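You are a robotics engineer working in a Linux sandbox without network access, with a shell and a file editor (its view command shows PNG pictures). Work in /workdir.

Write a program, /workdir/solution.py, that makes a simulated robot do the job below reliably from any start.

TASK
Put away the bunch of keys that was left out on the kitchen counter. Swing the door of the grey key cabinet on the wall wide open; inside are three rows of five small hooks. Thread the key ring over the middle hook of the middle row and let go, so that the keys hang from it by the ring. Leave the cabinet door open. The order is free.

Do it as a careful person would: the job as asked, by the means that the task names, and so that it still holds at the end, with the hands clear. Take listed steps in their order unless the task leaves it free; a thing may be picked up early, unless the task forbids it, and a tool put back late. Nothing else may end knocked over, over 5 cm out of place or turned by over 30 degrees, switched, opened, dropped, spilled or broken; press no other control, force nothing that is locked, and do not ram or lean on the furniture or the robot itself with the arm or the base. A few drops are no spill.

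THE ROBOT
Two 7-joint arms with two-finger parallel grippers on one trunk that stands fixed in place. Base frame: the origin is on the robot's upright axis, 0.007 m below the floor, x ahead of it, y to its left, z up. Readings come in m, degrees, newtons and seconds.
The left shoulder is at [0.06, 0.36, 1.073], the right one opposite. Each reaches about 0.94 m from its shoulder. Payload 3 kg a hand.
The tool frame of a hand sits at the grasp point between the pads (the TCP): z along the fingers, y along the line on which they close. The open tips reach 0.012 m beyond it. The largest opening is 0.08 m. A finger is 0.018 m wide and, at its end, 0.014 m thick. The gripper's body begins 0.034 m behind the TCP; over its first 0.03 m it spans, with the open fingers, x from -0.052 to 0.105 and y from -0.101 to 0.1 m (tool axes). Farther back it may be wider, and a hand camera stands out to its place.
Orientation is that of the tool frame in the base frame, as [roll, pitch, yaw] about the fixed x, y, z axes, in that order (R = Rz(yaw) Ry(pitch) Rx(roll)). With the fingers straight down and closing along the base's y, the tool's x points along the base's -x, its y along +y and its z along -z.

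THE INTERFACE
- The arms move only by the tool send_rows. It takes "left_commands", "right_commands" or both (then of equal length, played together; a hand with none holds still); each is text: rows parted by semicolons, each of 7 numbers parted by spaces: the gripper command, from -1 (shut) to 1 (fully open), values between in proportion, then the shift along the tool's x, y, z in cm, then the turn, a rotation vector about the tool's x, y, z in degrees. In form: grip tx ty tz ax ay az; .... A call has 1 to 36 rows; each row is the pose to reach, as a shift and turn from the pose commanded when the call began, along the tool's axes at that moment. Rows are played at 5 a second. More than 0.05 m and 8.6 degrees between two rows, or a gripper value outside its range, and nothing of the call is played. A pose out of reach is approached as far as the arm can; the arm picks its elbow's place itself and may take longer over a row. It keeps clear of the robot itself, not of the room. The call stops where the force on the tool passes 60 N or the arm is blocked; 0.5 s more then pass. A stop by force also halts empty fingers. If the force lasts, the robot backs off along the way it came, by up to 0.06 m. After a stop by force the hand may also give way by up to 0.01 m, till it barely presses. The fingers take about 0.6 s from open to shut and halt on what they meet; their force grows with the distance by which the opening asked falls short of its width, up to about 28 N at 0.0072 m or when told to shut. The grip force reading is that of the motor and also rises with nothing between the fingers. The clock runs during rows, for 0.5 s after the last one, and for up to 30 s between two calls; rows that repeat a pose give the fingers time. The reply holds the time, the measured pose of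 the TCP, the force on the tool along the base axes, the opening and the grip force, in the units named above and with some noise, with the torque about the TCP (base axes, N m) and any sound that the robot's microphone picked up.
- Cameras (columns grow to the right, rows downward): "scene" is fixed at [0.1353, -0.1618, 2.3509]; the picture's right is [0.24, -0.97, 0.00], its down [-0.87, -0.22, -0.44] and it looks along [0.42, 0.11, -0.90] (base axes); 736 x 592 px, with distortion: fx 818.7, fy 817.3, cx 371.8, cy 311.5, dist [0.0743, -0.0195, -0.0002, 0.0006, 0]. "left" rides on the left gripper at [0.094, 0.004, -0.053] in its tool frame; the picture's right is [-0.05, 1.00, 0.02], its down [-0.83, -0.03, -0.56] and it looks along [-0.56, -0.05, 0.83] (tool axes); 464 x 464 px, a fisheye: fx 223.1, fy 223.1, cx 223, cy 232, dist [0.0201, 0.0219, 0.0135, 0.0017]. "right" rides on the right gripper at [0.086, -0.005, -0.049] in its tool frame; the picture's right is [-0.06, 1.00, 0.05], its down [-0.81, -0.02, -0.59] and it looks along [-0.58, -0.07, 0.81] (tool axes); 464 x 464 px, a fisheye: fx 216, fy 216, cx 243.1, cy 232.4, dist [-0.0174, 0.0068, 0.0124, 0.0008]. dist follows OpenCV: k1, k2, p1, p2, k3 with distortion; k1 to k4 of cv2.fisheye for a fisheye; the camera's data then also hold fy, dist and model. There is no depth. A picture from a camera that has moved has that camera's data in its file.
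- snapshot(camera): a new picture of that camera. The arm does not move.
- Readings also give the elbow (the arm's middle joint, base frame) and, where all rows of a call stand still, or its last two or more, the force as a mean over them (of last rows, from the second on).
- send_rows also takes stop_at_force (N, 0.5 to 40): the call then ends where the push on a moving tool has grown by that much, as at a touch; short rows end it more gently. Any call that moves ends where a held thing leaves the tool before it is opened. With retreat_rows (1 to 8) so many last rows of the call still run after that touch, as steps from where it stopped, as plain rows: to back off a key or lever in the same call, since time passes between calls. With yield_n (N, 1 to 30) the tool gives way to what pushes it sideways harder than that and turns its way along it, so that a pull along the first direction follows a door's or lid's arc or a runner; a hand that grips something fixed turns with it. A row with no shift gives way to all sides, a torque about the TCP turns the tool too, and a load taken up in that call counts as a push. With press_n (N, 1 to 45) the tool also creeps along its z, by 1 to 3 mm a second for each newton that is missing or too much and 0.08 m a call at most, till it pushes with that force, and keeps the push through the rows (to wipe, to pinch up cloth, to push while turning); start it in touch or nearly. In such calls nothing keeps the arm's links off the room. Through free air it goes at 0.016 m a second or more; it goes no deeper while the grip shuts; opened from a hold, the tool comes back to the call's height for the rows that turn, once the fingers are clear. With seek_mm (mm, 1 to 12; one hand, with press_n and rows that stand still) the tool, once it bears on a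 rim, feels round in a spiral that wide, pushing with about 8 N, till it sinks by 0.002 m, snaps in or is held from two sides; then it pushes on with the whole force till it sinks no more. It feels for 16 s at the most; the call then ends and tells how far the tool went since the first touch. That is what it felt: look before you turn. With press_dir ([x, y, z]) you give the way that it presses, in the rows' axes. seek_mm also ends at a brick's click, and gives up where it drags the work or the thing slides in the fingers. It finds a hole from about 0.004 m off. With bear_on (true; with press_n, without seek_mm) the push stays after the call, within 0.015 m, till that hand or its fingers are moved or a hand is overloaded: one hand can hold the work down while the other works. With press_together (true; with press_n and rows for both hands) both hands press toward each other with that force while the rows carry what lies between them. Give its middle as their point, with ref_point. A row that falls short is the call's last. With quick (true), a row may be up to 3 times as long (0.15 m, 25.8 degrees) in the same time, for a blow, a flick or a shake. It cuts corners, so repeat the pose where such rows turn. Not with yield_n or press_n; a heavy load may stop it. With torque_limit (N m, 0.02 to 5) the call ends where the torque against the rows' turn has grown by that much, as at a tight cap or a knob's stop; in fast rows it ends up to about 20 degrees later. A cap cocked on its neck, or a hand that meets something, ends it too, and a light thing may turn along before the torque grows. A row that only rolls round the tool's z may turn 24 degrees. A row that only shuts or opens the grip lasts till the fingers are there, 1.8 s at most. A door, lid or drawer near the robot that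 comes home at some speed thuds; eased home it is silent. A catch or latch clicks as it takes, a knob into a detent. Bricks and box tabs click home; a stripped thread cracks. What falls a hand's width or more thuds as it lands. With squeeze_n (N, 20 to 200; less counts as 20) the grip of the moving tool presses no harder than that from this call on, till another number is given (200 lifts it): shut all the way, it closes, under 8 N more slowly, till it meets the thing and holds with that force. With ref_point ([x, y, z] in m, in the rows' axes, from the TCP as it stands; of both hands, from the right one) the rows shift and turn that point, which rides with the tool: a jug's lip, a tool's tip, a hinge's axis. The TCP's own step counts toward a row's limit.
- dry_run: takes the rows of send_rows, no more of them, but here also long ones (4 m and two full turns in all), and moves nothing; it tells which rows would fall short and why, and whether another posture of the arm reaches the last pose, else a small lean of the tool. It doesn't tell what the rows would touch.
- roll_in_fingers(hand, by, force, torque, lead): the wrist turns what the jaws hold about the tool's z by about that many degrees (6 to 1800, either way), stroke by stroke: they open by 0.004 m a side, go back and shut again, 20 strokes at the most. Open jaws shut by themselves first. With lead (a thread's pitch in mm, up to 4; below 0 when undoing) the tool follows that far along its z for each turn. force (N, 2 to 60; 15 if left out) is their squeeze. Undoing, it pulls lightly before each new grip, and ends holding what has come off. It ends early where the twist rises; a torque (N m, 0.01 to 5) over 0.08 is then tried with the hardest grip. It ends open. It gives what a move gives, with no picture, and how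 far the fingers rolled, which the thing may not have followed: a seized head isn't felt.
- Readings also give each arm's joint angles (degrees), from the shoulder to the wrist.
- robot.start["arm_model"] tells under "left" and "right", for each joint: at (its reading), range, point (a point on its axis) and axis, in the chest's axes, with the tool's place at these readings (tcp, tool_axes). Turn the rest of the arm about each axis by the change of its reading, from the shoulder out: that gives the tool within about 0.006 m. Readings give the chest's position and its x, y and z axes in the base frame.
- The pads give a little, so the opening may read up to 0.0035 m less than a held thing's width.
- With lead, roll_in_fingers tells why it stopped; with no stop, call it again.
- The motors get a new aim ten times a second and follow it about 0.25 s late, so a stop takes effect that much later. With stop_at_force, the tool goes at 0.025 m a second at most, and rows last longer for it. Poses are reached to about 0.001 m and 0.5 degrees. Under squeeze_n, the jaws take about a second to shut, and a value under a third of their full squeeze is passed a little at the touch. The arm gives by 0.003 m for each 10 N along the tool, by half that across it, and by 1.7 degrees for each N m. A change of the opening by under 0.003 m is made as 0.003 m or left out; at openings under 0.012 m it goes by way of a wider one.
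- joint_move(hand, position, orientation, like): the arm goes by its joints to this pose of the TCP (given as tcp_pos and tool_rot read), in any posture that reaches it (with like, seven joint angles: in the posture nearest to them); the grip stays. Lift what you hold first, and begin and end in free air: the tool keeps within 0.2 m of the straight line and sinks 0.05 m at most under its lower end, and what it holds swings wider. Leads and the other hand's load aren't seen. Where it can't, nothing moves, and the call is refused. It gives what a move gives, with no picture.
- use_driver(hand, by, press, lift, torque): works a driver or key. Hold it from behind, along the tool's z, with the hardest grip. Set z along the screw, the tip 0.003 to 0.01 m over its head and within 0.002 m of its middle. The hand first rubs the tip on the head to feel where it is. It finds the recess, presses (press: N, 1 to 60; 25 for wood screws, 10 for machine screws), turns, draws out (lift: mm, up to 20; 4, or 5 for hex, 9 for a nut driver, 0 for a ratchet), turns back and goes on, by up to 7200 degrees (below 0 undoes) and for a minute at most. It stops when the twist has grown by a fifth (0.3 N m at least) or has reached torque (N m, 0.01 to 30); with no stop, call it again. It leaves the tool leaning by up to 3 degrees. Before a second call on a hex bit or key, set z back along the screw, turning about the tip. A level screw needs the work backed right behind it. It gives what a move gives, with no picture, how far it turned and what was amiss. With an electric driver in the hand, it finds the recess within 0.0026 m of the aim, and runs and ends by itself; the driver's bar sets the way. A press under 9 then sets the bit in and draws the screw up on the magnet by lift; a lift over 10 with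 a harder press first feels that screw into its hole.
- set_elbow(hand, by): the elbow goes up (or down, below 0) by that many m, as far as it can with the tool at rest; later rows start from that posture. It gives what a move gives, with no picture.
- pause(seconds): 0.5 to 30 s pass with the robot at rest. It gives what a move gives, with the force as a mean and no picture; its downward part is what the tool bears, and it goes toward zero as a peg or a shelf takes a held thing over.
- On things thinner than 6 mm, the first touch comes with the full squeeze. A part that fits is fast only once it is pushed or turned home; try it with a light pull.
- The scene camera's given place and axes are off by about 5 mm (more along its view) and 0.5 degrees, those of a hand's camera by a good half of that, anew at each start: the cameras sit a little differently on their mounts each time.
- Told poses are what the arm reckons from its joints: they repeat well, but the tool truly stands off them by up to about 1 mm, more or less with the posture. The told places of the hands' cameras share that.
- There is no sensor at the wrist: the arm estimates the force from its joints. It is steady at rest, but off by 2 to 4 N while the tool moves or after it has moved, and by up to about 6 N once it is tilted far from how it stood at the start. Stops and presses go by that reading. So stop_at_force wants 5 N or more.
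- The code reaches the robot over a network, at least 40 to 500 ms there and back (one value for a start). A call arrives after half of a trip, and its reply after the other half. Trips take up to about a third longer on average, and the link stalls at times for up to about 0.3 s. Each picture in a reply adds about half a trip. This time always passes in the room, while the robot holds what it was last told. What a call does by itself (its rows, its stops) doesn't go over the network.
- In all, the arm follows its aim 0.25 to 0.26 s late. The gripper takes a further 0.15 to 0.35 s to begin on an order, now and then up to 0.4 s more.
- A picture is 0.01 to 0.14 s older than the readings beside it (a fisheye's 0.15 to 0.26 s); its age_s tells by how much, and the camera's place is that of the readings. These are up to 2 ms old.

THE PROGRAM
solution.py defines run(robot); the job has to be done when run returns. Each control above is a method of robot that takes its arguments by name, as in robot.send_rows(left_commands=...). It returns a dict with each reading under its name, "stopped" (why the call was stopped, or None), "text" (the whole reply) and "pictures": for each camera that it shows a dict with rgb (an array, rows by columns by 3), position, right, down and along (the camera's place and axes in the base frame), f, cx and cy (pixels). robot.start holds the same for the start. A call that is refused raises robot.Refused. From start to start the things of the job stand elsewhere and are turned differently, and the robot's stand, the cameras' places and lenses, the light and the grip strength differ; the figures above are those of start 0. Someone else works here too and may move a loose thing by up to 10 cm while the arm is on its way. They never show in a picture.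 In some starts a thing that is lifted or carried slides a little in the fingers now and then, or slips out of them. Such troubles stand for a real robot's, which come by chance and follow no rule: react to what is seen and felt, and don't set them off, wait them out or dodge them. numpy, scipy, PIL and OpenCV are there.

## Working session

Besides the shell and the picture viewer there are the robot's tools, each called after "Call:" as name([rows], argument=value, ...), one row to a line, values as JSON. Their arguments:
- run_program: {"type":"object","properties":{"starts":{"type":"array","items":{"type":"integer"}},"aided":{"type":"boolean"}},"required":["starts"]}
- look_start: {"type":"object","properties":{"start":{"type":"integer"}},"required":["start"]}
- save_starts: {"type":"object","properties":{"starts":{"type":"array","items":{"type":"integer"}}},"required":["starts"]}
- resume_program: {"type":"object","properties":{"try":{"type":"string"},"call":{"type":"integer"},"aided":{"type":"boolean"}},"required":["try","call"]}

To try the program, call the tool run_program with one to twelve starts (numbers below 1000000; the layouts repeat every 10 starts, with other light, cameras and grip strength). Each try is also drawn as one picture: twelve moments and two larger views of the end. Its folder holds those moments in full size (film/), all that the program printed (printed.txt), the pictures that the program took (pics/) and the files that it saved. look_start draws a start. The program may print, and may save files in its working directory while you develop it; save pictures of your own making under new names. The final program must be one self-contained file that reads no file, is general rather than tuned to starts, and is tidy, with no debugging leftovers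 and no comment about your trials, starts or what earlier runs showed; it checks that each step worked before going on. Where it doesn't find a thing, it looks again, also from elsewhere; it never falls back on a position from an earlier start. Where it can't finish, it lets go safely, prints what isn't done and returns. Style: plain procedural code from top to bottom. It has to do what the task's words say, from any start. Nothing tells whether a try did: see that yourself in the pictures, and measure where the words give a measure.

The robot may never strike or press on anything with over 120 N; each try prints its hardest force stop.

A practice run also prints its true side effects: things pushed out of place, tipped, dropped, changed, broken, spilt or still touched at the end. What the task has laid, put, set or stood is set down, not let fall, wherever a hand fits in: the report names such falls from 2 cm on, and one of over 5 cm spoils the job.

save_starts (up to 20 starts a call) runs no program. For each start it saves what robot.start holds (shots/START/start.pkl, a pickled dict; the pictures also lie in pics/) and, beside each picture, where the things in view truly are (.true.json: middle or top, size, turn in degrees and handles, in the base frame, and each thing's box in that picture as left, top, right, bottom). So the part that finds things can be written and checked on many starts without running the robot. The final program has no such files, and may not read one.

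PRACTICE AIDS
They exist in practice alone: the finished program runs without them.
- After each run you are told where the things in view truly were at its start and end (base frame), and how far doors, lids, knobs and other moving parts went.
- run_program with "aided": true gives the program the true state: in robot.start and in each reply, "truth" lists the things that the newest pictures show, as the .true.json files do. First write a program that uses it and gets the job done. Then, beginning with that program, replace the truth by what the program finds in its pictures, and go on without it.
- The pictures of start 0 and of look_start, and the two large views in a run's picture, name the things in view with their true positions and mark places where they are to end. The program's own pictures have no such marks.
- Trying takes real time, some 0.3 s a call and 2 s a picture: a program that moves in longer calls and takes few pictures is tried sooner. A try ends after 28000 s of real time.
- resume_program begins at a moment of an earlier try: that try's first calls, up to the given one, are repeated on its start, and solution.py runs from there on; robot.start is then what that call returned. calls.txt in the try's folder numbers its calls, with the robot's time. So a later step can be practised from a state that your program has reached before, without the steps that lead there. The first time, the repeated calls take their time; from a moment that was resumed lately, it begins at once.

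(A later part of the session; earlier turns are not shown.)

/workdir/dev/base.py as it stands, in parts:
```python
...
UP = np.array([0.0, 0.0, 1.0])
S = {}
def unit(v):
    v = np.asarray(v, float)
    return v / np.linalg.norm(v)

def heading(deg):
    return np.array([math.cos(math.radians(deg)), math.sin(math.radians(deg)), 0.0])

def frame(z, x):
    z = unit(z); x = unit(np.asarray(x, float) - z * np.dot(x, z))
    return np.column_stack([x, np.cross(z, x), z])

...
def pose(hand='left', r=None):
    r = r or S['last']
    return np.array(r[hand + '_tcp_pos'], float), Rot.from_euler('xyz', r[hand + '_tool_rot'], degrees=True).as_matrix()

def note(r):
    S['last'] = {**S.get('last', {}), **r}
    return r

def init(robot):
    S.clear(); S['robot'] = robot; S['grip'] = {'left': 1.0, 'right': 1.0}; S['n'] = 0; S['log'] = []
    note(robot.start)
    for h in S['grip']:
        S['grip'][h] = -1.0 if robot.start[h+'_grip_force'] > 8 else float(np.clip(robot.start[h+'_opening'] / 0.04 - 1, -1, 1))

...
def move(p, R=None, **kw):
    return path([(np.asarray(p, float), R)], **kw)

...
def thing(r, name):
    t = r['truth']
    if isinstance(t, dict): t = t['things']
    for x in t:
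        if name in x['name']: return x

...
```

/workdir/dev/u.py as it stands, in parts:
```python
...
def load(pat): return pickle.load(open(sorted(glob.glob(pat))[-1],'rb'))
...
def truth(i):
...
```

View /workdir/v/a.png

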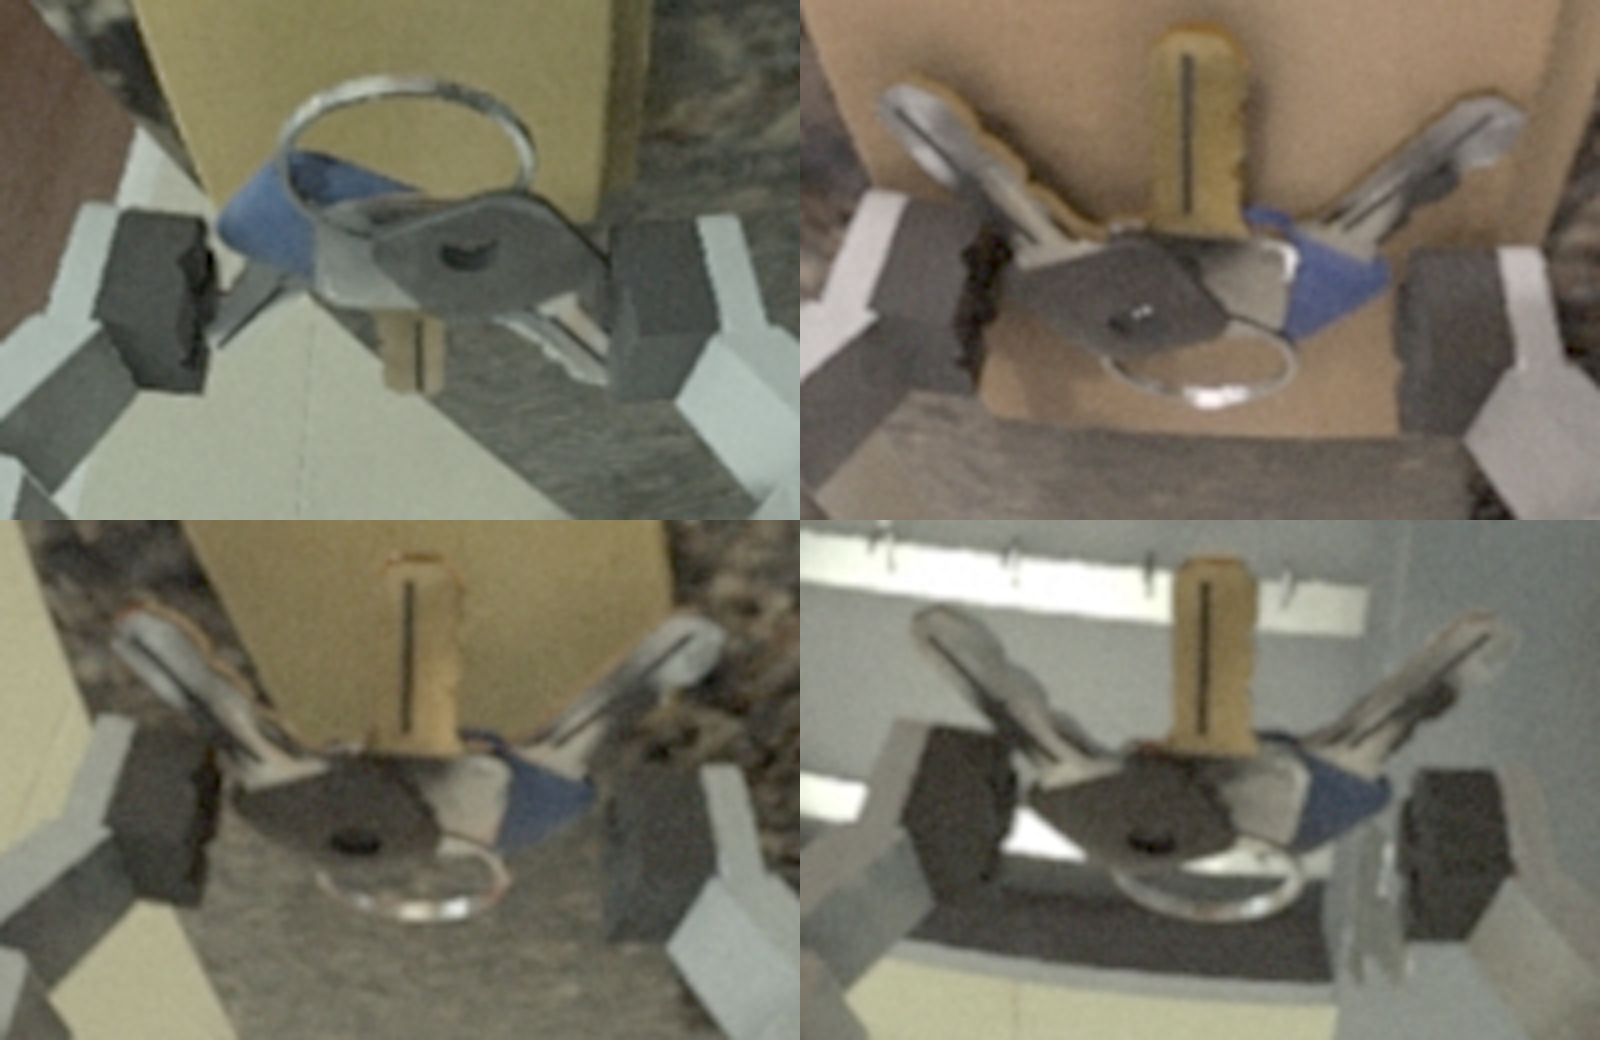

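```bash
cd /workdir; cat > dev/e6.py <<'E'

def run(robot):
    init(robot)
    def inhand(h, tag):
        r = robot.snapshot(camera=h); t = thing(r, 'bunch'); p, R = pose(h)
        S['n'] += 1
        pickle.dump({'pic': r['pictures'][h], 'truth': r.get('truth'), 'read': {k: v for k, v in S['last'].items() if k != 'pictures'}, 'tag': tag, 'cam': h}, open('snap%02d_%s.pkl' % (S['n'], tag), 'wb'))
        L = S['last']
        if t: print(tag, L['time'], L['left_opening'], L['left_grip_force'], L['left_wrist_force'], 'keys in tool', np.round(R.T @ (t['centre'] - p) * 1000, 1), t['yaw'], t.get('tilt'), t.get('foot_top_z'))
    p, R = pose()
    move(p + UP * 0.0003, R, grip=-1, hold=2); inhand('left', 'shut')
    move(p + UP * 0.005, R); inhand('left', 'l5')
    for k in range(4):
        note(robot.pause(seconds=3)); inhand('left', 'w%d' % k)
    move(p + UP * 0.05, R, step=0.01); inhand('left', 'lift')
E
cat dev/base.py dev/e6.py > solution.py
```

```text
(no output)
```

Call:
resume_program(try="007_start6", call=22, aided=true)

```text
start 6: the program crashed; ended at 67 s after 13 calls; force stops 0; side effects: none; picture: runs/008_start6/film.png
truly, at the start (base frame, m): key cabinet door middle [0.662, -0.12, 1.291], turned to 16.6 degrees (shut 0.0, open 105.0); bunch of keys middle [0.696, 0.243, 0.928], turned 130.0 degrees; middle third key hook top [0.72, -0.19, 1.299], turned -138.0 degrees
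truly, at the end (base frame, m): key cabinet door middle [0.645, -0.035, 1.291], turned to 49.9 degrees (shut 0.0, open 105.0); bunch of keys middle [0.691, 0.239, 0.928], turned 129.0 degrees; middle third key hook top [0.72, -0.19, 1.299], turned -138.0 degrees; blank pine plaque middle [0.703, 0.244, 0.921], turned -45.0 degrees; blank pine plaque middle [0.7, 0.242, 0.913], turned -45.0 degrees; blank pine plaque middle [0.7, 0.242, 0.905], turned 135.0 degrees; microwave door middle [0.809, 0.304, 1.052], turned to 0.0 degrees (shut 0.0, open 100.0); microwave time dial middle [0.953, 0.104, 1.057], turned to -0.0 degrees (shut 0.0, open 330.0); microwave turntable middle [0.95, 0.417, 0.949], turned to 0.0 degrees (shut 0.0, open 90.0); teaspoon middle [0.52, 0.481, 0.908], turned 121.0 degrees; coffee machine switch middle [0.699, 0.574, 0.919], turned to -7.0 degrees (shut -7.0, open 7.0); coffee jug middle [0.701, 0.654, 1.006], turned -138.0 degrees
truly, parts that move: key cabinet door turns from 0 (shut) to 105 (open) degrees: 16.6 at the start, 16.6 to 49.9 on the way, 49.9 at the end; microwave door turns from 0 (shut) to 100 (open) degrees: 0 at the start, 0 to 0 on the way, 0 at the end; microwave time dial turns from 0 (shut) to 330 (open) degrees: -0 at the start, -0 to -0 on the way, -0 at the end; microwave stop button slides from 0 (shut) to 2 (open) mm: -0 at the start, -0 to -0 on the way, -0 at the end; microwave start button slides from 0 (shut) to 2 (open) mm: -0 at the start, -0 to -0 on the way, -0 at the end; microwave turntable turns from 0 (shut) to 90 (open) degrees: 0 at the start, 0 to 0 on the way, 0 at the end; coffee machine switch turns from -7 (shut) to 7 (open) degrees: -7 at the start, -7 to -7 on the way, -7 at the end; right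 counter cupboard door turns from 0 (shut) to 94 (open) degrees: 0 at the start, 0 to 0 on the way, 0 at the end
shut 44.3 0.0491 53.4 [0.8, 0.7, 0.5] keys in tool [ 4.8 -0.7  9.3] 129.0 1 [0.924, 0.933]
l5 46.0 0.0491 52.7 [0.7, 1.2, -2.0] keys in tool [ 4.7 -0.5  9. ] 129.0 2 [0.927, 0.937]
w0 50.6 0.0491 53.6 [0.7, 1.3, -2.0] keys in tool [ 3.9 -1.2  8.9] 129.0 2 [0.927, 0.937]
w1 55.2 0.0491 53.1 [0.7, 1.2, -1.9] keys in tool [ 3.9 -1.2  8.9] 129.0 2 [0.927, 0.937]
w2 59.7 0.0491 53.5 [0.6, 1.2, -1.9] keys in tool [ 3.9 -1.2  9. ] 129.0 2 [0.927, 0.936]
w3 64.3 0.0491 53.7 [0.6, 1.2, -1.9] keys in tool [ 3.9 -1.2  9. ] 129.0 1 [0.927, 0.936]
STOP t 66.6 stop stopped in row 4 (left hand): the held thing left the tool; the commanded pose is now the  p [0.6945, 0.236, 0.977] rot [179.7, -0.3, 130.1] F [0.0, 0.8, 1.2] open 0.0 40.2 q [28.6, 23.4, -19.6, 102.3, 8.7, 55.9, -44.2]
Traceback (most recent call last):
  File "solution.py", line 97, in run
    move(p + UP * 0.05, R, step=0.01); inhand('left', 'lift')
    ~~~~^^^^^^^^^^^^^^^^^^^^^^^^^^^^^
  File "solution.py", line 64, in move
    return path([(np.asarray(p, float), R)], **kw)
  File "solution.py", line 58, in path
    if 'stop_at_force' not in kw: show('STOP', hand); raise RuntimeError(r['stopped'])
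                                                      ^^^^^^^^^^^^^^^^^^^^^^^^^^^^^^^^
RuntimeError: stopped in row 4 (left hand): the held thing left the tool; the commanded pose is now the measured one
```

Call:
resume_program(try="007_start3", call=22, aided=true)

```text
start 3: the program ran to its end; ended at 69 s after 14 calls; force stops 0; side effects: house keys is still touched; picture: runs/009_start3/film.png
truly, at the start (base frame, m): key cabinet door middle [0.699, -0.066, 1.294], turned to 19.4 degrees (shut 0.0, open 105.0); bunch of keys middle [0.659, 0.288, 0.931], turned -64.0 degrees
truly, at the end (base frame, m): key cabinet door middle [0.673, 0.008, 1.294], turned to 49.6 degrees (shut 0.0, open 105.0); bunch of keys middle [0.655, 0.287, 0.981], turned -65.0 degrees; middle third key hook top [0.772, -0.132, 1.303], turned -129.0 degrees; blank pine plaque middle [0.666, 0.294, 0.924], turned -62.0 degrees; blank pine plaque middle [0.66, 0.29, 0.916], turned -58.0 degrees; blank pine plaque middle [0.659, 0.29, 0.908], turned 122.0 degrees; microwave door middle [0.78, 0.37, 1.055], turned to 0.0 degrees (shut 0.0, open 100.0); microwave stop button middle [0.943, 0.217, 0.953], slid to -0.0 (shut 0.0, open 0.002); microwave turntable middle [0.9, 0.505, 0.953], turned to 0.0 degrees (shut 0.0, open 90.0); microwave start button middle [0.977, 0.19, 0.953], slid to -0.0 (shut 0.0, open 0.002); coffee machine switch middle [0.626, 0.619, 0.922], turned to -7.0 degrees (shut -7.0, open 7.0); teaspoon middle [0.412, 0.513, 0.911], turned 180.0 degrees; coffee jug middle [0.616, 0.698, 1.01], turned -128.0 degrees
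truly, parts that move: key cabinet door turns from 0 (shut) to 105 (open) degrees: 19.4 at the start, 19.4 to 49.7 on the way, 49.6 at the end; microwave door turns from 0 (shut) to 100 (open) degrees: 0 at the start, 0 to 0 on the way, 0 at the end; microwave time dial turns from 0 (shut) to 330 (open) degrees: -0 at the start, -0 to -0 on the way, -0 at the end; microwave start button slides from 0 (shut) to 2 (open) mm: -0 at the start, -0 to -0 on the way, -0 at the end; microwave turntable turns from 0 (shut) to 90 (open) degrees: 0 at the start, 0 to 0 on the way, 0 at the end; coffee machine switch turns from -7 (shut) to 7 (open) degrees: -7 at the start, -7 to -7 on the way, -7 at the end; right counter cupboard door turns from 0 (shut) to 94 (open) degrees: 0 at the start, 0 to 0 on the way, 0 at the end; microwave stop button slides from 0 (shut) to 2 (open) mm: -0 at the start, -0 to -0 on the way, -0 at the end
shut 45.9 0.0492 56.8 [-0.7, -1.6, 2.0] keys in tool [-0.9  0.2  8.6] -65.0 0 [0.928, 0.935]
l5 47.6 0.0492 56.9 [0.0, -1.6, 1.2] keys in tool [-0.8  0.1  8.7] -65.0 0 [0.932, 0.939]
w0 52.1 0.0492 56.8 [0.1, -1.7, 1.4] keys in tool [-0.9  0.2  8.6] -65.0 0 [0.932, 0.939]
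w1 56.6 0.0492 57.0 [0.0, -1.7, 1.4] keys in tool [-0.9  0.2  8.6] -65.0 0 [0.932, 0.939]
w2 61.1 0.0492 56.6 [0.0, -1.7, 1.4] keys in tool [-0.8  0.1  8.6] -65.0 0 [0.932, 0.939]
w3 65.6 0.0492 56.9 [0.0, -1.7, 1.4] keys in tool [-0.8  0.1  8.6] -65.0 0 [0.932, 0.939]
lift 68.1 0.0492 57.0 [-1.7, -0.1, 0.7] keys in tool [-0.6  0.3  9.3] -65.0 0 [0.977, 0.985]
```

```bash
cd /workdir; python3 - <<'E'
s=open('dev/e6.py').read()
s=s[:s.index("    p, R = pose()\n    move")]
s=s.replace("t.get('foot_top_z'))","t.get('foot_top_z'), 'g', np.round(-R[2],2))")
s+='''    piv = np.array([0.822, 0.02, 1.294]); u = heading(-128.4); n = np.cross(u, UP)
    def W(a, b, c): return piv + a * u + b * n + c * UP
    def facing(d, pitch, up=-1): return frame(d * math.cos(math.radians(pitch)) - UP * math.sin(math.radians(pitch)), UP * up + d * up)
    p, R = pose()
    inhand('left', 'a')
    move(p + UP * 0.1); inhand('left', 'b')
    move(W(0.0, 0.36, -0.1), facing(-n, 20)); inhand('left', 'c')
    for k in range(5):
        move(W(0.2, 0.30, 0.05), facing(-n, 5)); inhand('left', 'd%d' % k)
        move(W(-0.05, 0.28, -0.05), facing(-n, 5)); inhand('left', 'e%d' % k)
'''
open('dev/e7.py','w').write(s)
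E
cat dev/base.py dev/e7.py > solution.py
```

```text
(no output)
```

Call:
resume_program(try="007_start3", call=25, aided=true)

```text
start 3: the program crashed; ended at 56 s after 6 calls; force stops 0; side effects: house keys on the floor; picture: runs/010_start3/film.png
truly, at the start (base frame, m): key cabinet door middle [0.699, -0.066, 1.294], turned to 19.4 degrees (shut 0.0, open 105.0); bunch of keys middle [0.659, 0.288, 0.931], turned -64.0 degrees
truly, at the end (base frame, m): key cabinet door middle [0.673, 0.008, 1.294], turned to 49.6 degrees (shut 0.0, open 105.0); bunch of keys middle [0.716, 0.092, 0.015], turned -133.0 degrees; middle third key hook top [0.772, -0.132, 1.303], turned -129.0 degrees; blank pine plaque middle [0.652, 0.288, 0.924], turned -58.0 degrees; microwave door middle [0.78, 0.37, 1.055], turned to 0.0 degrees (shut 0.0, open 100.0); blank pine plaque middle [0.659, 0.29, 0.916], turned -58.0 degrees; blank pine plaque middle [0.659, 0.29, 0.908], turned 122.0 degrees; teaspoon middle [0.412, 0.513, 0.911], turned 180.0 degrees; microwave time dial middle [0.954, 0.197, 1.061], turned to -0.0 degrees (shut 0.0, open 330.0)
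truly, parts that move: key cabinet door turns from 0 (shut) to 105 (open) degrees: 19.4 at the start, 19.4 to 49.6 on the way, 49.6 at the end; microwave door turns from 0 (shut) to 100 (open) degrees: 0 at the start, 0 to 0 on the way, 0 at the end; microwave stop button slides from 0 (shut) to 2 (open) mm: -0 at the start, -0 to -0 on the way, -0 at the end; microwave turntable turns from 0 (shut) to 90 (open) degrees: 0 at the start, 0 to 0 on the way, 0 at the end; microwave start button slides from 0 (shut) to 2 (open) mm: -0 at the start, -0 to -0 on the way, -0 at the end; right counter cupboard door turns from 0 (shut) to 94 (open) degrees: 0 at the start, 0 to 0 on the way, 0 at the end; microwave time dial turns from 0 (shut) to 330 (open) degrees: -0 at the start, -0 to -0 on the way, -0 at the end
a 48.4 0.0478 55.2 [0.2, -0.5, -1.0] keys in tool [-1.8  0.   9.1] -65.0 0 [0.967, 0.974] g [0. 0. 1.]
b 50.5 0.0478 55.2 [-0.9, -1.3, -0.5] keys in tool [-1.3  0.   9. ] -65.0 0 [1.067, 1.074] g [-0.  0.  1.]
c 54.2 0.0478 55.3 [0.2, -2.2, -0.8] keys in tool [ 20.6 -10.9  35.5] -18.0 66 [1.125, 1.198] g [ 0.94 -0.    0.34]
STOP t 55.8 stop stopped in row 1 (left hand): the held thing left the tool; the commanded pose is now the  p [0.5361, 0.2364, 1.1994] rot [179.1, 70.5, 140.5] F [0.1, -0.5, -1.3] open 0.0 42.3 q [40.5, -33.5, -20.4, 145.6, 97.4, 10.4, -113.6]
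Traceback (most recent call last):
  File "solution.py", line 100, in run
    move(W(0.2, 0.30, 0.05), facing(-n, 5)); inhand('left', 'd%d' % k)
    ~~~~^^^^^^^^^^^^^^^^^^^^^^^^^^^^^^^^^^^
  File "solution.py", line 64, in move
    return path([(np.asarray(p, float), R)], **kw)
  File "solution.py", line 58, in path
    if 'stop_at_force' not in kw: show('STOP', hand); raise RuntimeError(r['stopped'])
                                                      ^^^^^^^^^^^^^^^^^^^^^^^^^^^^^^^^
RuntimeError: stopped in row 1 (left hand): the held thing left the tool; the commanded pose is now the measured one
```

```bash
cd /workdir; tail -4 runs/009_start3/calls.txt
```

```text
33 65.6 s pause
34 66.0 s snapshot
35 68.1 s send_rows
36 68.5 s snapshot
```

Call:
resume_program(try="009_start3", call=35, aided=true)

```text
start 3: the program ran to its end; ended at 104 s after 25 calls; force stops 0; side effects: house keys is still touched; picture: runs/011_start3/film.png
truly, at the start (base frame, m): key cabinet door middle [0.699, -0.066, 1.294], turned to 19.4 degrees (shut 0.0, open 105.0); bunch of keys middle [0.659, 0.288, 0.931], turned -64.0 degrees
truly, at the end (base frame, m): key cabinet door middle [0.673, 0.008, 1.294], turned to 49.6 degrees (shut 0.0, open 105.0); bunch of keys middle [0.64, 0.228, 1.245], turned -49.0 degrees; middle third key hook top [0.772, -0.132, 1.303], turned -129.0 degrees; microwave door middle [0.78, 0.37, 1.055], turned to 0.0 degrees (shut 0.0, open 100.0); blank pine plaque middle [0.666, 0.294, 0.924], turned -62.0 degrees; blank pine plaque middle [0.66, 0.29, 0.916], turned -58.0 degrees; blank pine plaque middle [0.659, 0.29, 0.908], turned 122.0 degrees; microwave time dial middle [0.954, 0.197, 1.061], turned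 to -0.0 degrees (shut 0.0, open 330.0); microwave stop button middle [0.943, 0.217, 0.953], slid to -0.0 (shut 0.0, open 0.002)
truly, parts that move: key cabinet door turns from 0 (shut) to 105 (open) degrees: 19.4 at the start, 19.4 to 49.6 on the way, 49.6 at the end; microwave door turns from 0 (shut) to 100 (open) degrees: 0 at the start, 0 to 0 on the way, 0 at the end; microwave stop button slides from 0 (shut) to 2 (open) mm: -0 at the start, -0 to -0 on the way, -0 at the end; microwave turntable turns from 0 (shut) to 90 (open) degrees: 0 at the start, 0 to 0 on the way, 0 at the end; microwave start button slides from 0 (shut) to 2 (open) mm: -0 at the start, -0 to -0 on the way, -0 at the end; right counter cupboard door turns from 0 (shut) to 94 (open) degrees: 0 at the start, 0 to 0 on the way, 0 at the end; microwave time dial turns from 0 (shut) to 330 (open) degrees: -0 at the start, -0 to -0 on the way, -0 at the end
a 68.1 0.0492 57.0 [-1.7, -0.1, 0.7] keys in tool [-0.6  0.2  9.2] -65.0 0 [0.977, 0.985] g [ 0.   -0.01  1.  ]
b 70.2 0.0492 57.1 [-1.4, -1.4, 0.1] keys in tool [-0.9  0.5  8.7] -65.0 0 [1.078, 1.085] g [ 0.   -0.01  1.  ]
c 73.7 0.0492 57.2 [0.3, -1.0, -0.5] keys in tool [-0.3  1.3  8.8] -42.0 70 [1.157, 1.226] g [0.94 0.   0.35]
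d0 76.5 0.0492 56.4 [0.8, -0.5, -1.6] keys in tool [-0.6 -0.   7.6] -49.0 85 [1.309, 1.38] g [1.   0.01 0.09]
e0 79.4 0.0492 56.6 [-0.8, -1.6, 0.3] keys in tool [-0.3  0.3  8.5] -57.0 85 [1.209, 1.281] g [ 1.   -0.01  0.08]
d1 82.4 0.0492 56.8 [-0.3, -1.6, -0.6] keys in tool [-0.5 -0.2  8.6] -49.0 85 [1.309, 1.381] g [1.   0.   0.09]
e1 85.3 0.0492 56.8 [-0.6, -0.3, -1.4] keys in tool [0.2 0.3 9.1] -50.0 85 [1.208, 1.279] g [1.   0.   0.09]
d2 88.2 0.0492 56.8 [0.4, 1.2, 0.5] keys in tool [-0.  -0.3  8.8] -54.0 85 [1.307, 1.379] g [ 1.   -0.01  0.09]
e2 91.1 0.0492 57.2 [-1.0, -2.1, -1.0] keys in tool [0.2 0.  9.2] -49.0 85 [1.207, 1.278] g [1.   0.   0.09]
d3 94.0 0.0492 56.8 [0.5, -0.4, -1.6] keys in tool [-0.4  0.5  8.8] -50.0 85 [1.307, 1.379] g [1.   0.   0.09]
e3 96.9 0.0492 57.3 [1.2, -0.6, -0.7] keys in tool [-0.3 -0.4  8.7] -57.0 85 [1.209, 1.281] g [ 1.   -0.01  0.08]
d4 99.9 0.0492 56.8 [0.8, -1.2, -0.7] keys in tool [-0.4  0.3  9.2] -49.0 85 [1.308, 1.38] g [1.   0.   0.09]
e4 102.8 0.0492 57.1 [-0.5, -0.5, -0.3] keys in tool [-0.9 -0.1  9.1] -49.0 85 [1.209, 1.28] g [1.   0.   0.09]
```

```bash
cd /workdir; python3 - <<'E'
s=open('dev/e7.py').read()
s=s[:s.index("    inhand('left', 'a')")]
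s+='''    inhand('left', 'a')
    for k in range(3):
        note(robot.pause(seconds=4)); inhand('left', 'w%d' % k)
    move(p + UP * 0.1); inhand('left', 'b')
    for pitch in (80, 70, 60, 50, 40, 30, 20, 20, 20):
        move(W(-0.08, 0.3, -0.13), facing(-n, pitch)); inhand('left', 'c%d' % pitch)
    for k in range(2):
        move(W(0.2, 0.30, 0.05), facing(-n, 5)); inhand('left', 'd%d' % k)
        move(W(-0.05, 0.28, -0.05), facing(-n, 5)); inhand('left', 'e%d' % k)
'''
open('dev/e8.py','w').write(s)
E
cat dev/base.py dev/e8.py > solution.py
```

```text
(no output)
```

Call:
resume_program(try="007_start3", call=25, aided=true)

```text
start 3: the program crashed; ended at 67 s after 8 calls; force stops 0; side effects: none; picture: runs/012_start3/film.png
truly, at the start (base frame, m): key cabinet door middle [0.699, -0.066, 1.294], turned to 19.4 degrees (shut 0.0, open 105.0); bunch of keys middle [0.659, 0.288, 0.931], turned -64.0 degrees
truly, at the end (base frame, m): key cabinet door middle [0.673, 0.008, 1.294], turned to 49.6 degrees (shut 0.0, open 105.0); bunch of keys middle [0.641, 0.257, 0.931], turned -10.0 degrees; middle third key hook top [0.772, -0.132, 1.303], turned -129.0 degrees; blank pine plaque middle [0.651, 0.287, 0.924], turned -58.0 degrees; blank pine plaque middle [0.659, 0.29, 0.916], turned -58.0 degrees; blank pine plaque middle [0.659, 0.29, 0.908], turned 122.0 degrees; microwave door middle [0.78, 0.37, 1.055], turned to 0.0 degrees (shut 0.0, open 100.0); microwave stop button middle [0.943, 0.217, 0.953], slid to -0.0 (shut 0.0, open 0.002); microwave turntable middle [0.9, 0.505, 0.953], turned to 0.0 degrees (shut 0.0, open 90.0); coffee machine switch middle [0.626, 0.619, 0.922], turned to -7.0 degrees (shut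 -7.0, open 7.0); microwave start button middle [0.977, 0.19, 0.953], slid to -0.0 (shut 0.0, open 0.002); teaspoon middle [0.412, 0.513, 0.911], turned 180.0 degrees; coffee jug middle [0.616, 0.698, 1.01], turned -128.0 degrees
truly, parts that move: key cabinet door turns from 0 (shut) to 105 (open) degrees: 19.4 at the start, 19.4 to 49.6 on the way, 49.6 at the end; microwave door turns from 0 (shut) to 100 (open) degrees: 0 at the start, 0 to 0 on the way, 0 at the end; microwave stop button slides from 0 (shut) to 2 (open) mm: -0 at the start, -0 to -0 on the way, -0 at the end; microwave turntable turns from 0 (shut) to 90 (open) degrees: 0 at the start, 0 to 0 on the way, 0 at the end; microwave start button slides from 0 (shut) to 2 (open) mm: -0 at the start, -0 to -0 on the way, -0 at the end; right counter cupboard door turns from 0 (shut) to 94 (open) degrees: 0 at the start, 0 to 0 on the way, 0 at the end; coffee machine switch turns from -7 (shut) to 7 (open) degrees: -7 at the start, -7 to -7 on the way, -7 at the end
a 48.4 0.0478 55.2 [0.2, -0.5, -1.0] keys in tool [-1.8  0.   9.1] -65.0 0 [0.967, 0.974] g [0. 0. 1.]
w0 54.0 0.0478 55.2 [0.1, -0.5, -0.9] keys in tool [-1.6  0.1  9.2] -65.0 0 [0.967, 0.974] g [0. 0. 1.]
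w1 59.5 0.0 42.7 [0.1, -0.5, -0.7] keys in tool [-23.7 -29.5  49.3] -10.0 0 [0.928, 0.935] g [0. 0. 1.]
w2 64.9 0.0 42.1 [0.1, -0.5, -0.6] keys in tool [-23.7 -29.5  49.3] -10.0 0 [0.928, 0.935] g [0. 0. 1.]
STOP t 66.4 stop stopped in row 1 (left hand): the held thing left the tool; the commanded pose is now the  p [0.657, 0.2912, 0.9891] rot [-179.9, 0.2, 116.1] F [0.4, -1.3, -0.2] open 0.0 42.6 q [15.6, 14.1, -9.6, 112.8, 3.2, 53.3, -59.5]
Traceback (most recent call last):
  File "solution.py", line 99, in run
    move(p + UP * 0.1); inhand('left', 'b')
    ~~~~^^^^^^^^^^^^^^
  File "solution.py", line 64, in move
    return path([(np.asarray(p, float), R)], **kw)
  File "solution.py", line 58, in path
    if 'stop_at_force' not in kw: show('STOP', hand); raise RuntimeError(r['stopped'])
                                                      ^^^^^^^^^^^^^^^^^^^^^^^^^^^^^^^^
RuntimeError: stopped in row 1 (left hand): the held thing left the tool; the commanded pose is now the measured one
```

View /workdir/runs/007_start4/film.png

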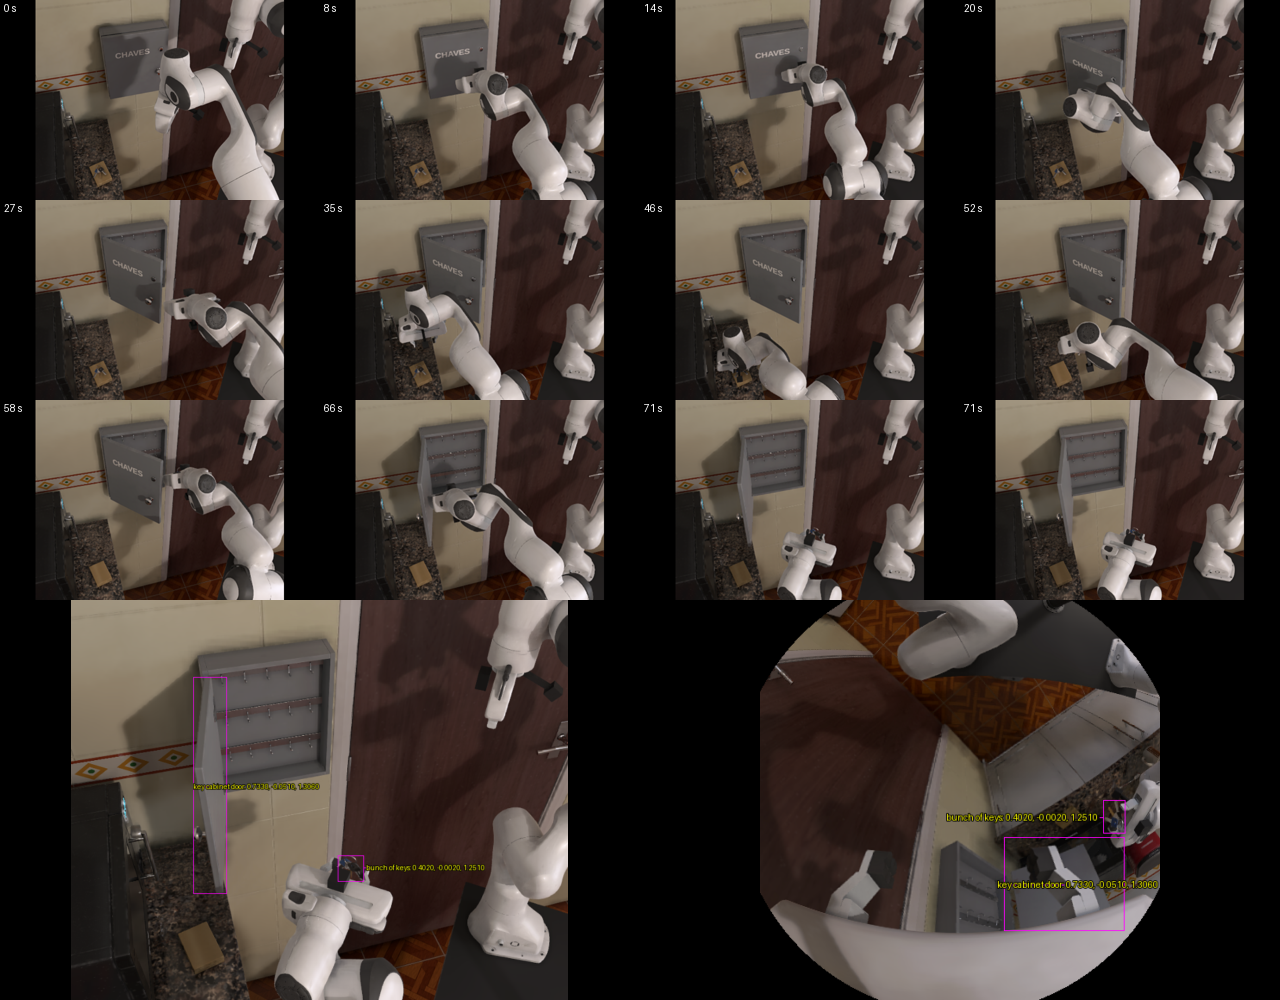

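```bash
cd /workdir; python3 - <<'E'
import pickle,glob,json
s=pickle.load(open('shots/4/start.pkl','rb'))
print(s['arm_model'])
N={}
for f in glob.glob('shots/*4/pics/*.true.json'):
    for t in json.load(open(f))['things']: N[t['name']]=t.get('centre',t.get('top'))
print(N)
E
tail -8 runs/007_start4/calls.txt
```

```text
{'left': {'at': [34.62, -8.52, 6.0, 81.01, 0.94, 107.48, 40.84], 'range': [[-164.0, 164.0], [-99.0, 99.0], [-164.0, 164.0], [6.0, 174.0], [-164.0, 164.0], [-33.0, 179.0], [-209.0, 119.0]], 'point': [[0.06, 0.36, 0.0], [0.06, 0.36, 0.0], [0.0215, 0.3866, 0.3125], [0.0833, 0.3334, 0.3247], [0.3409, 0.1091, 0.5186], [0.3409, 0.1091, 0.5186], [0.4075, 0.0516, 0.4116]], 'axis': [[0.0, 0.0, -1.0], [0.5681, 0.823, 0.0], [0.122, -0.0842, -0.989], [0.65, 0.7598, 0.0155], [-0.7218, 0.6236, -0.3001], [0.6538, 0.7567, -0.0001], [0.0002, 0.0, 1.0]], 'slides': [False, False, False, False, False, False, False], 'tcp': [0.4074, 0.0516, 0.3116], 'tool_axes': [[-1.0, -0.0002, 0.0002], [-0.0002, 1.0, 0.0], [-0.0002, 0.0, -1.0]]}, 'right': {'at': [25.52, -25.27, 5.61, 73.4, 3.22, 131.73, 32.73], 'range': [[-164.0, 164.0], [-99.0, 99.0], [-164.0, 164.0], [6.0, 174.0], [-164.0, 164.0], [-33.0, 179.0], [-209.0, 119.0]], 'point': [[0.06, -0.36, 0.0], [0.06, -0.36, 0.0], [-0.0617, -0.4181, 0.2858], [0.0018, -0.3788, 0.3208], [0.1943, -0.2496, 0.6378], [0.1943, -0.2496, 0.6378], [0.2683, -0.2021, 0.5308]], 'axis': [[0.0, 0.0, 1.0], [-0.4308, 0.9025, 0.0], [-0.3853, -0.1839, 0.9043], [-0.5085, 0.8601, -0.0417], [0.6279, 0.4035, 0.6655], [-0.5408, 0.8412, 0.0001], [-0.0002, 0.0001, -1.0]], 'slides': [False, False, False, False, False, False, False], 'tcp': [0.2683, -0.202, 0.4308], 'tool_axes': [[-1.0, 0.0, 0.0002], [0.0, 1.0, 0.0001], [-0.0002, 0.0001, -1.0]]}}
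{'key cabinet door': [0.696, -0.281, 1.306], 'bunch of keys': [0.724, 0.113, 0.944], 'middle third key hook': [0.727, -0.318, 1.315]}
28 54.3 s send_rows
29 56.0 s send_rows
30 58.3 s send_rows
31 58.7 s snapshot
32 65.8 s send_rows
33 66.3 s snapshot
34 68.3 s send_rows
35 70.9 s send_rows
```

```bash
cd /workdir; cat > dev/ik.py <<'E'
def chain(model, q):
    """Joint places, tool place and tool axes (chest frame) of an arm at joint angles q."""
    R, t, places = np.eye(3), np.zeros(3), []
    for angle, at, point, axis in zip(q, model['at'], np.array(model['point']), model['axis']):
        places.append(R @ point + t)
        Q = turn(axis, angle - at)
        R, t = R @ Q, R @ (point - Q @ point) + t
    return np.array(places), R @ model['tcp'] + t, R @ np.array(model['tool_axes']).T

def postures(model, p, R, swing=0):
    low, high = (np.array(model['range']) + [6, -6]).T
    def miss(q):
        _, at, axes = chain(model, q)
        return np.r_[(at - p) * 1000, Rot.from_matrix(axes @ R.T).as_rotvec(degrees=True) * 4, (q[2]-swing) * 0.02]
    reach = p - model['point'][0]
    first = math.degrees(math.atan2(reach[1], reach[0])) * model['axis'][0][2]
    out = []
    for twist in (0, -80, 80):
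        for roll in (-150, -45, 60):
            r = least_squares(miss, [first, 20, 0, 90, twist, 45, roll], bounds=(low, high), max_nfev=40)
            if np.linalg.norm(r.fun[:6]) < 1 and not any(abs(r.x - o).max() < 5 for o in out): out.append(r.x)
    return out
E
cat > /tmp/a.py <<'E'
exec(open('/workdir/dev/u.py').read()); exec(open('/workdir/dev/ik.py').read())
def turn(a,d): return cv2.Rodrigues(unit(a)*math.radians(d))[0]
def facing(d, pitch, up=-1): return frame(d * math.cos(math.radians(pitch)) - UP * math.sin(math.radians(pitch)), UP * up + d * up)
for i in (4,5,8,7):
    s=pickle.load(open(f'shots/{i}/start.pkl','rb')); T=truth(i); u,n,piv=T['u'],T['n'],T['piv']; ch=np.array(s['chest position'])
    W=lambda a,b,c: piv+a*u+b*n+c*UP
    room=lambda p: np.round([(p-piv)@u,(p-piv)@n,(p-piv)[2]],2)
    Y=np.array([0,1.,0])
    L=[('left','in',W(.33,.11,0),facing(-n,10)),('left','pushed',W(.07,.18,0),facing(-n,10)),('left','thr dn',W(.15,-.04,0),facing(-n,25)),('left','thr up',W(.15,-.045,-.01),facing(-n,10,1)),
       ('right','thr up',W(.15,-.05,-.04),facing(-n,10,1)),('right','thr up far',W(.15,.1,-.04),facing(-n,10,1)),('right','thr dn',W(.15,-.035,-.04),facing(-n,25))]
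    if i==4: L+=[('left','offer',np.array([.45,0,1.3]),facing(-Y,0)),('left','offer up',np.array([.45,0,1.3]),facing(-Y,0,1)),('right','take up',np.array([.45,0,1.3]),facing(Y,0,1)),('right','take dn',np.array([.45,0,1.3]),facing(Y,0))]
    for h,name,p,R in L:
        t=time.time(); Q=postures(s['arm_model'][h],p-ch,R)
        print(i,h,name,'%.1fs'%(time.time()-t))
        for q in Q: P=chain(s['arm_model'][h],q)[0]+ch; print('     ',q.round(0),'elbow',room(P[3]),'wrist',room(P[4]))
E
python3 /tmp/a.py
```

```text
4 left in 0.4s
      [ 79.  24. -15.  83.  69. -13. -60.] elbow [0.32 0.7  0.02] wrist [ 0.41  0.32 -0.01]
      [ 80.  23. -20.  90.  45. -14. -34.] elbow [0.31 0.71 0.03] wrist [ 0.38  0.33 -0.04]
      [ 59.  21. -10.  79. -97.  -2. 100.] elbow [0.25 0.7  0.03] wrist [0.24 0.31 0.05]
      [  80.   32.  -36.   56. -158.  -17. -184.] elbow [ 0.31  0.67 -0.  ] wrist [0.32 0.3  0.12]
      [ 83.  23. -24.  93.  31. -14. -19.] elbow [0.31 0.71 0.03] wrist [ 0.36  0.33 -0.05]
      [ 51.  20.   0.  80. -99.   0.  99.] elbow [0.24 0.7  0.03] wrist [0.24 0.31 0.05]
      [ 80.  25. -16.  81.  77. -13. -68.] elbow [0.32 0.7  0.02] wrist [0.41 0.32 0.  ]
      [ 82.  23. -22.  91.  37. -14. -26.] elbow [0.31 0.71 0.03] wrist [ 0.37  0.33 -0.04]
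4 left pushed 0.4s
      [  41.    8.    0.   95.  106.   10. -108.] elbow [0.22 0.77 0.07] wrist [0.15 0.38 0.06]
      [  5.  18.  23.  92. -78. -22.  65.] elbow [0.14 0.75 0.04] wrist [-0.01  0.39 -0.  ]
      [ -3.  19.  33.  93. -76. -20.  61.] elbow [0.13 0.76 0.04] wrist [-0.01  0.39 -0.01]
      [ 18.  17.   8.  91. -78. -25.  69.] elbow [0.16 0.74 0.04] wrist [-0.01  0.39  0.01]
4 left thr dn 0.4s
4 left thr up 0.4s
4 right thr up 0.2s
      [ 17.   4.  -0. 106. -88.  66. -72.] elbow [0.6  0.29 0.08] wrist [0.23 0.15 0.02]
4 right thr up far 0.3s
      [ 35.  -2.  -0. 112. -82.  83. -70.] elbow [0.62 0.33 0.08] wrist [0.23 0.3  0.03]
      [-65. -47.  76. 116. -39.  47. -88.] elbow [ 0.56  0.52 -0.  ] wrist [ 0.24  0.3  -0.  ]
4 right thr dn 0.3s
      [ 17.   3.  -0. 102. -69.  64.  96.] elbow [0.6  0.29 0.08] wrist [0.24 0.15 0.06]
4 left offer 0.4s
      [  16.  -23.    9.  133.  102.   69. -113.] elbow [0.28 0.92 0.09] wrist [0.1  0.58 0.03]
      [  26.  -22.    0.  133.  100.   66. -113.] elbow [0.26 0.93 0.09] wrist [0.1  0.58 0.03]
      [  55.  -25.  -24.  133.   94.   55. -115.] elbow [0.2  0.95 0.09] wrist [0.1  0.58 0.03]
      [  79.  -31.  -41.  133.   87.   44. -115.] elbow [0.14 0.97 0.07] wrist [0.1  0.58 0.03]
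      [  35.  -22.   -7.  133.   99.   63. -114.] elbow [0.24 0.94 0.09] wrist [0.1  0.58 0.03]
4 left offer up 0.3s
      [ 126.  -87.  -70.  137.  -49.   12. -203.] elbow [-0.08  0.9  -0.19] wrist [ 0.06  0.55 -0.09]
      [ -8. -26.  28. 134. 107.  78.  69.] elbow [0.32 0.9  0.08] wrist [0.1  0.58 0.03]
      [ 26. -22.  -0. 133. 100.  66.  67.] elbow [0.26 0.93 0.09] wrist [0.1  0.58 0.03]
4 right take up 0.3s
      [ 126.  -87.  -69.  137.  -49.   12. -203.] elbow [ 0.64  0.01 -0.19] wrist [ 0.32  0.23 -0.09]
      [-12. -27.  31. 134. 108.  80.  70.] elbow [0.71 0.42 0.08] wrist [0.36 0.26 0.02]
      [ 26. -22.  -0. 133. 100.  66.  67.] elbow [0.74 0.34 0.09] wrist [0.36 0.26 0.03]
4 right take dn 0.4s
      [  12.  -23.   12.  134.  103.   70. -112.] elbow [0.73 0.37 0.09] wrist [0.36 0.26 0.03]
      [  26.  -22.    0.  133.  100.   66. -113.] elbow [0.74 0.34 0.09] wrist [0.36 0.26 0.03]
      [  56.  -25.  -24.  133.   94.   55. -115.] elbow [0.74 0.28 0.09] wrist [0.36 0.26 0.03]
      [  81.  -32.  -42.  133.   87.   43. -115.] elbow [0.75 0.21 0.07] wrist [0.36 0.26 0.03]
      [  35.  -22.   -7.  133.   98.   63. -114.] elbow [0.74 0.32 0.09] wrist [0.36 0.26 0.03]
5 left in 0.3s
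      [ 55.   3.   0. 118.  18. -22. -15.] elbow [0.31 0.7  0.08] wrist [ 0.35  0.33 -0.05]
      [ -30.   13.   81.  100. -125.    5.  113.] elbow [0.23 0.7  0.07] wrist [0.25 0.31 0.07]
      [  63.    5.  -17.   92. -156.   -4. -203.] elbow [0.3  0.69 0.08] wrist [0.3  0.3  0.12]
      [ 110.    9.  -59.   92.  158.   -4. -150.] elbow [0.35 0.69 0.07] wrist [0.37 0.3  0.11]
5 left pushed 0.3s
      [  29.   -6.    0.  111.  105.   20. -109.] elbow [0.28 0.75 0.09] wrist [0.15 0.38 0.06]
      [121. -30. -93. 112. -72. -14.  37.] elbow [0.12 0.77 0.04] wrist [ 0.02  0.4  -0.03]
      [-46.  15.  64. 106. -83. -27.  61.] elbow [0.18 0.73 0.06] wrist [-0.01  0.39 -0.01]
5 left thr dn 0.4s
      [ 39.  31.  -0.  67.  28.  19. -31.] elbow [ 0.26  0.57 -0.01] wrist [0.2  0.18 0.02]
      [ 27.  32.  16.  68.  11.  17. -21.] elbow [ 0.24  0.57 -0.01] wrist [0.18 0.18 0.01]
5 left thr up 0.5s
      [  14.   38.   37.   74.    1.   -6. -203.] elbow [ 0.2   0.56 -0.03] wrist [ 0.18  0.17 -0.05]
      [  13.   39.   37.   74.   -8.   -6. -195.] elbow [ 0.2   0.56 -0.03] wrist [ 0.17  0.17 -0.06]
      [ 43.  34.   0.  64.  76.   6. 103.] elbow [ 0.28  0.55 -0.02] wrist [0.24 0.16 0.01]
      [  12.   40.   37.   73.  -14.   -5. -190.] elbow [ 0.19  0.56 -0.03] wrist [ 0.16  0.17 -0.06]
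5 right thr up 0.3s
      [ 30.  15.  -0.  91. -83.  76. -75.] elbow [0.62 0.23 0.05] wrist [0.23 0.15 0.02]
5 right thr up far 0.4s
      [ 46.  14.  -0.  93. -79.  91. -73.] elbow [0.62 0.27 0.05] wrist [0.23 0.3  0.02]
      [ 53.  14.  -9.  93. -78.  90. -73.] elbow [0.62 0.28 0.05] wrist [0.23 0.3  0.02]
5 right thr dn 0.4s
      [ 30.  15.  -0.  87. -67.  75.  96.] elbow [0.62 0.23 0.05] wrist [0.24 0.15 0.06]
      [ 37.  15.  -9.  87. -65.  73.  95.] elbow [0.62 0.24 0.05] wrist [0.24 0.15 0.06]
8 left in 0.5s
      [ -4. -25.  35. 139.  66. -25. -44.] elbow [0.24 0.67 0.08] wrist [ 0.39  0.32 -0.03]
      [-35. -42.  38. 146. -35. -18.  57.] elbow [0.33 0.7  0.04] wrist [ 0.26  0.32 -0.01]
      [  33.  -32.  -14.  136. -108.   20.  105.] elbow [0.12 0.68 0.08] wrist [0.24 0.31 0.06]
      [ -27.  -34.   33.  124. -139.   -6. -203.] elbow [0.29 0.69 0.07] wrist [0.3  0.3  0.12]
      [  13.  -30.   -0.  134. -109.   12.  111.] elbow [0.17 0.69 0.08] wrist [0.25 0.31 0.07]
      [ -33.  -36.   49.  121.  158.   -8. -131.] elbow [0.32 0.69 0.05] wrist [0.4  0.3  0.09]
      [-11. -28.  40. 141.  60. -22. -36.] elbow [0.26 0.68 0.07] wrist [ 0.38  0.33 -0.03]
8 left pushed 0.4s
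      [-15. -45.   6. 147. 100.  14. -98.] elbow [0.25 0.76 0.05] wrist [0.16 0.38 0.05]
      [  -6.  -45.    0.  146.   99.    8. -101.] elbow [0.21 0.77 0.05] wrist [0.16 0.38 0.05]
      [ 23. -51. -22. 156.  43. -13. -58.] elbow [0.09 0.78 0.02] wrist [ 0.14  0.39 -0.01]
      [  20.  -44.  -39.  134. -139.  -10.  112.] elbow [0.09 0.76 0.04] wrist [-0.01  0.38  0.07]
      [ 25. -51. -21. 153.  60. -14. -74.] elbow [0.08 0.77 0.02] wrist [0.15 0.39 0.01]
8 left thr dn 0.3s
      [  1.  -8.   0. 121.  22.   2. -22.] elbow [0.19 0.57 0.09] wrist [0.18 0.18 0.01]
8 left thr up 0.3s
      [  -7.   -2.    0.  125.  -21.  -24. -162.] elbow [0.18 0.54 0.08] wrist [ 0.12  0.17 -0.06]
      [  2.  -2.   0. 102. 152.  -1.  28.] elbow [0.19 0.54 0.08] wrist [0.19 0.15 0.1 ]
      [  80.  -12.  -81.  101. -158.   -1.  -34.] elbow [0.12 0.54 0.08] wrist [0.1  0.15 0.1 ]
8 right thr up 0.5s
8 right thr up far 0.5s
8 right thr dn 0.5s
7 left in 0.5s
      [ 67.  16.  -0.  93.  70. -24. -64.] elbow [0.26 0.68 0.05] wrist [ 0.41  0.32 -0.  ]
      [ 78.  16. -14.  95.  68. -22. -58.] elbow [0.27 0.69 0.05] wrist [ 0.4   0.32 -0.01]
      [  50.   10.   -0.   93. -109.    6.  110.] elbow [0.2  0.7  0.07] wrist [0.25 0.31 0.07]
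      [ 102.   26.  -62.   76. -158.  -12. -180.] elbow [0.3  0.68 0.04] wrist [0.33 0.3  0.12]
      [ 103.   25.  -52.   78.  144.  -11. -123.] elbow [0.31 0.68 0.03] wrist [0.4  0.31 0.08]
      [ 72.  16.  -7.  94.  69. -23. -62.] elbow [0.26 0.68 0.05] wrist [ 0.41  0.32 -0.  ]
7 left pushed 0.3s
      [  38.   -3.    0.  106.  120.    6. -121.] elbow [0.18 0.77 0.09] wrist [0.15 0.38 0.08]
      [  2.   3.  20. 115. -56. -27.  47.] elbow [0.15 0.75 0.08] wrist [ 0.01  0.39 -0.02]
7 left thr dn 0.4s
      [41. 37. -0. 59.  7. 19. -8.] elbow [ 0.18  0.57 -0.03] wrist [0.16 0.18 0.01]
7 left thr up 0.5s
      [  39.   40.    7.   64.   17.   -4. -201.] elbow [ 0.18  0.57 -0.04] wrist [ 0.18  0.17 -0.06]
      [  34.   40.   10.   65.   -4.   -4. -183.] elbow [ 0.16  0.57 -0.04] wrist [ 0.15  0.17 -0.06]
      [  29.   42.   15.   62.  -29.   -3. -161.] elbow [ 0.14  0.57 -0.05] wrist [ 0.12  0.17 -0.06]
7 right thr up 0.3s
      [ 25.   7.  -0. 102. -87.  67. -73.] elbow [0.6  0.29 0.07] wrist [0.23 0.15 0.02]
7 right thr up far 0.3s
      [ 42.   2.  -0. 109. -82.  82. -71.] elbow [0.62 0.33 0.08] wrist [0.23 0.3  0.02]
7 right thr dn 0.3s
      [ 25.   6.  -0.  98. -69.  65.  95.] elbow [0.6  0.29 0.07] wrist [0.24 0.15 0.05]
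```

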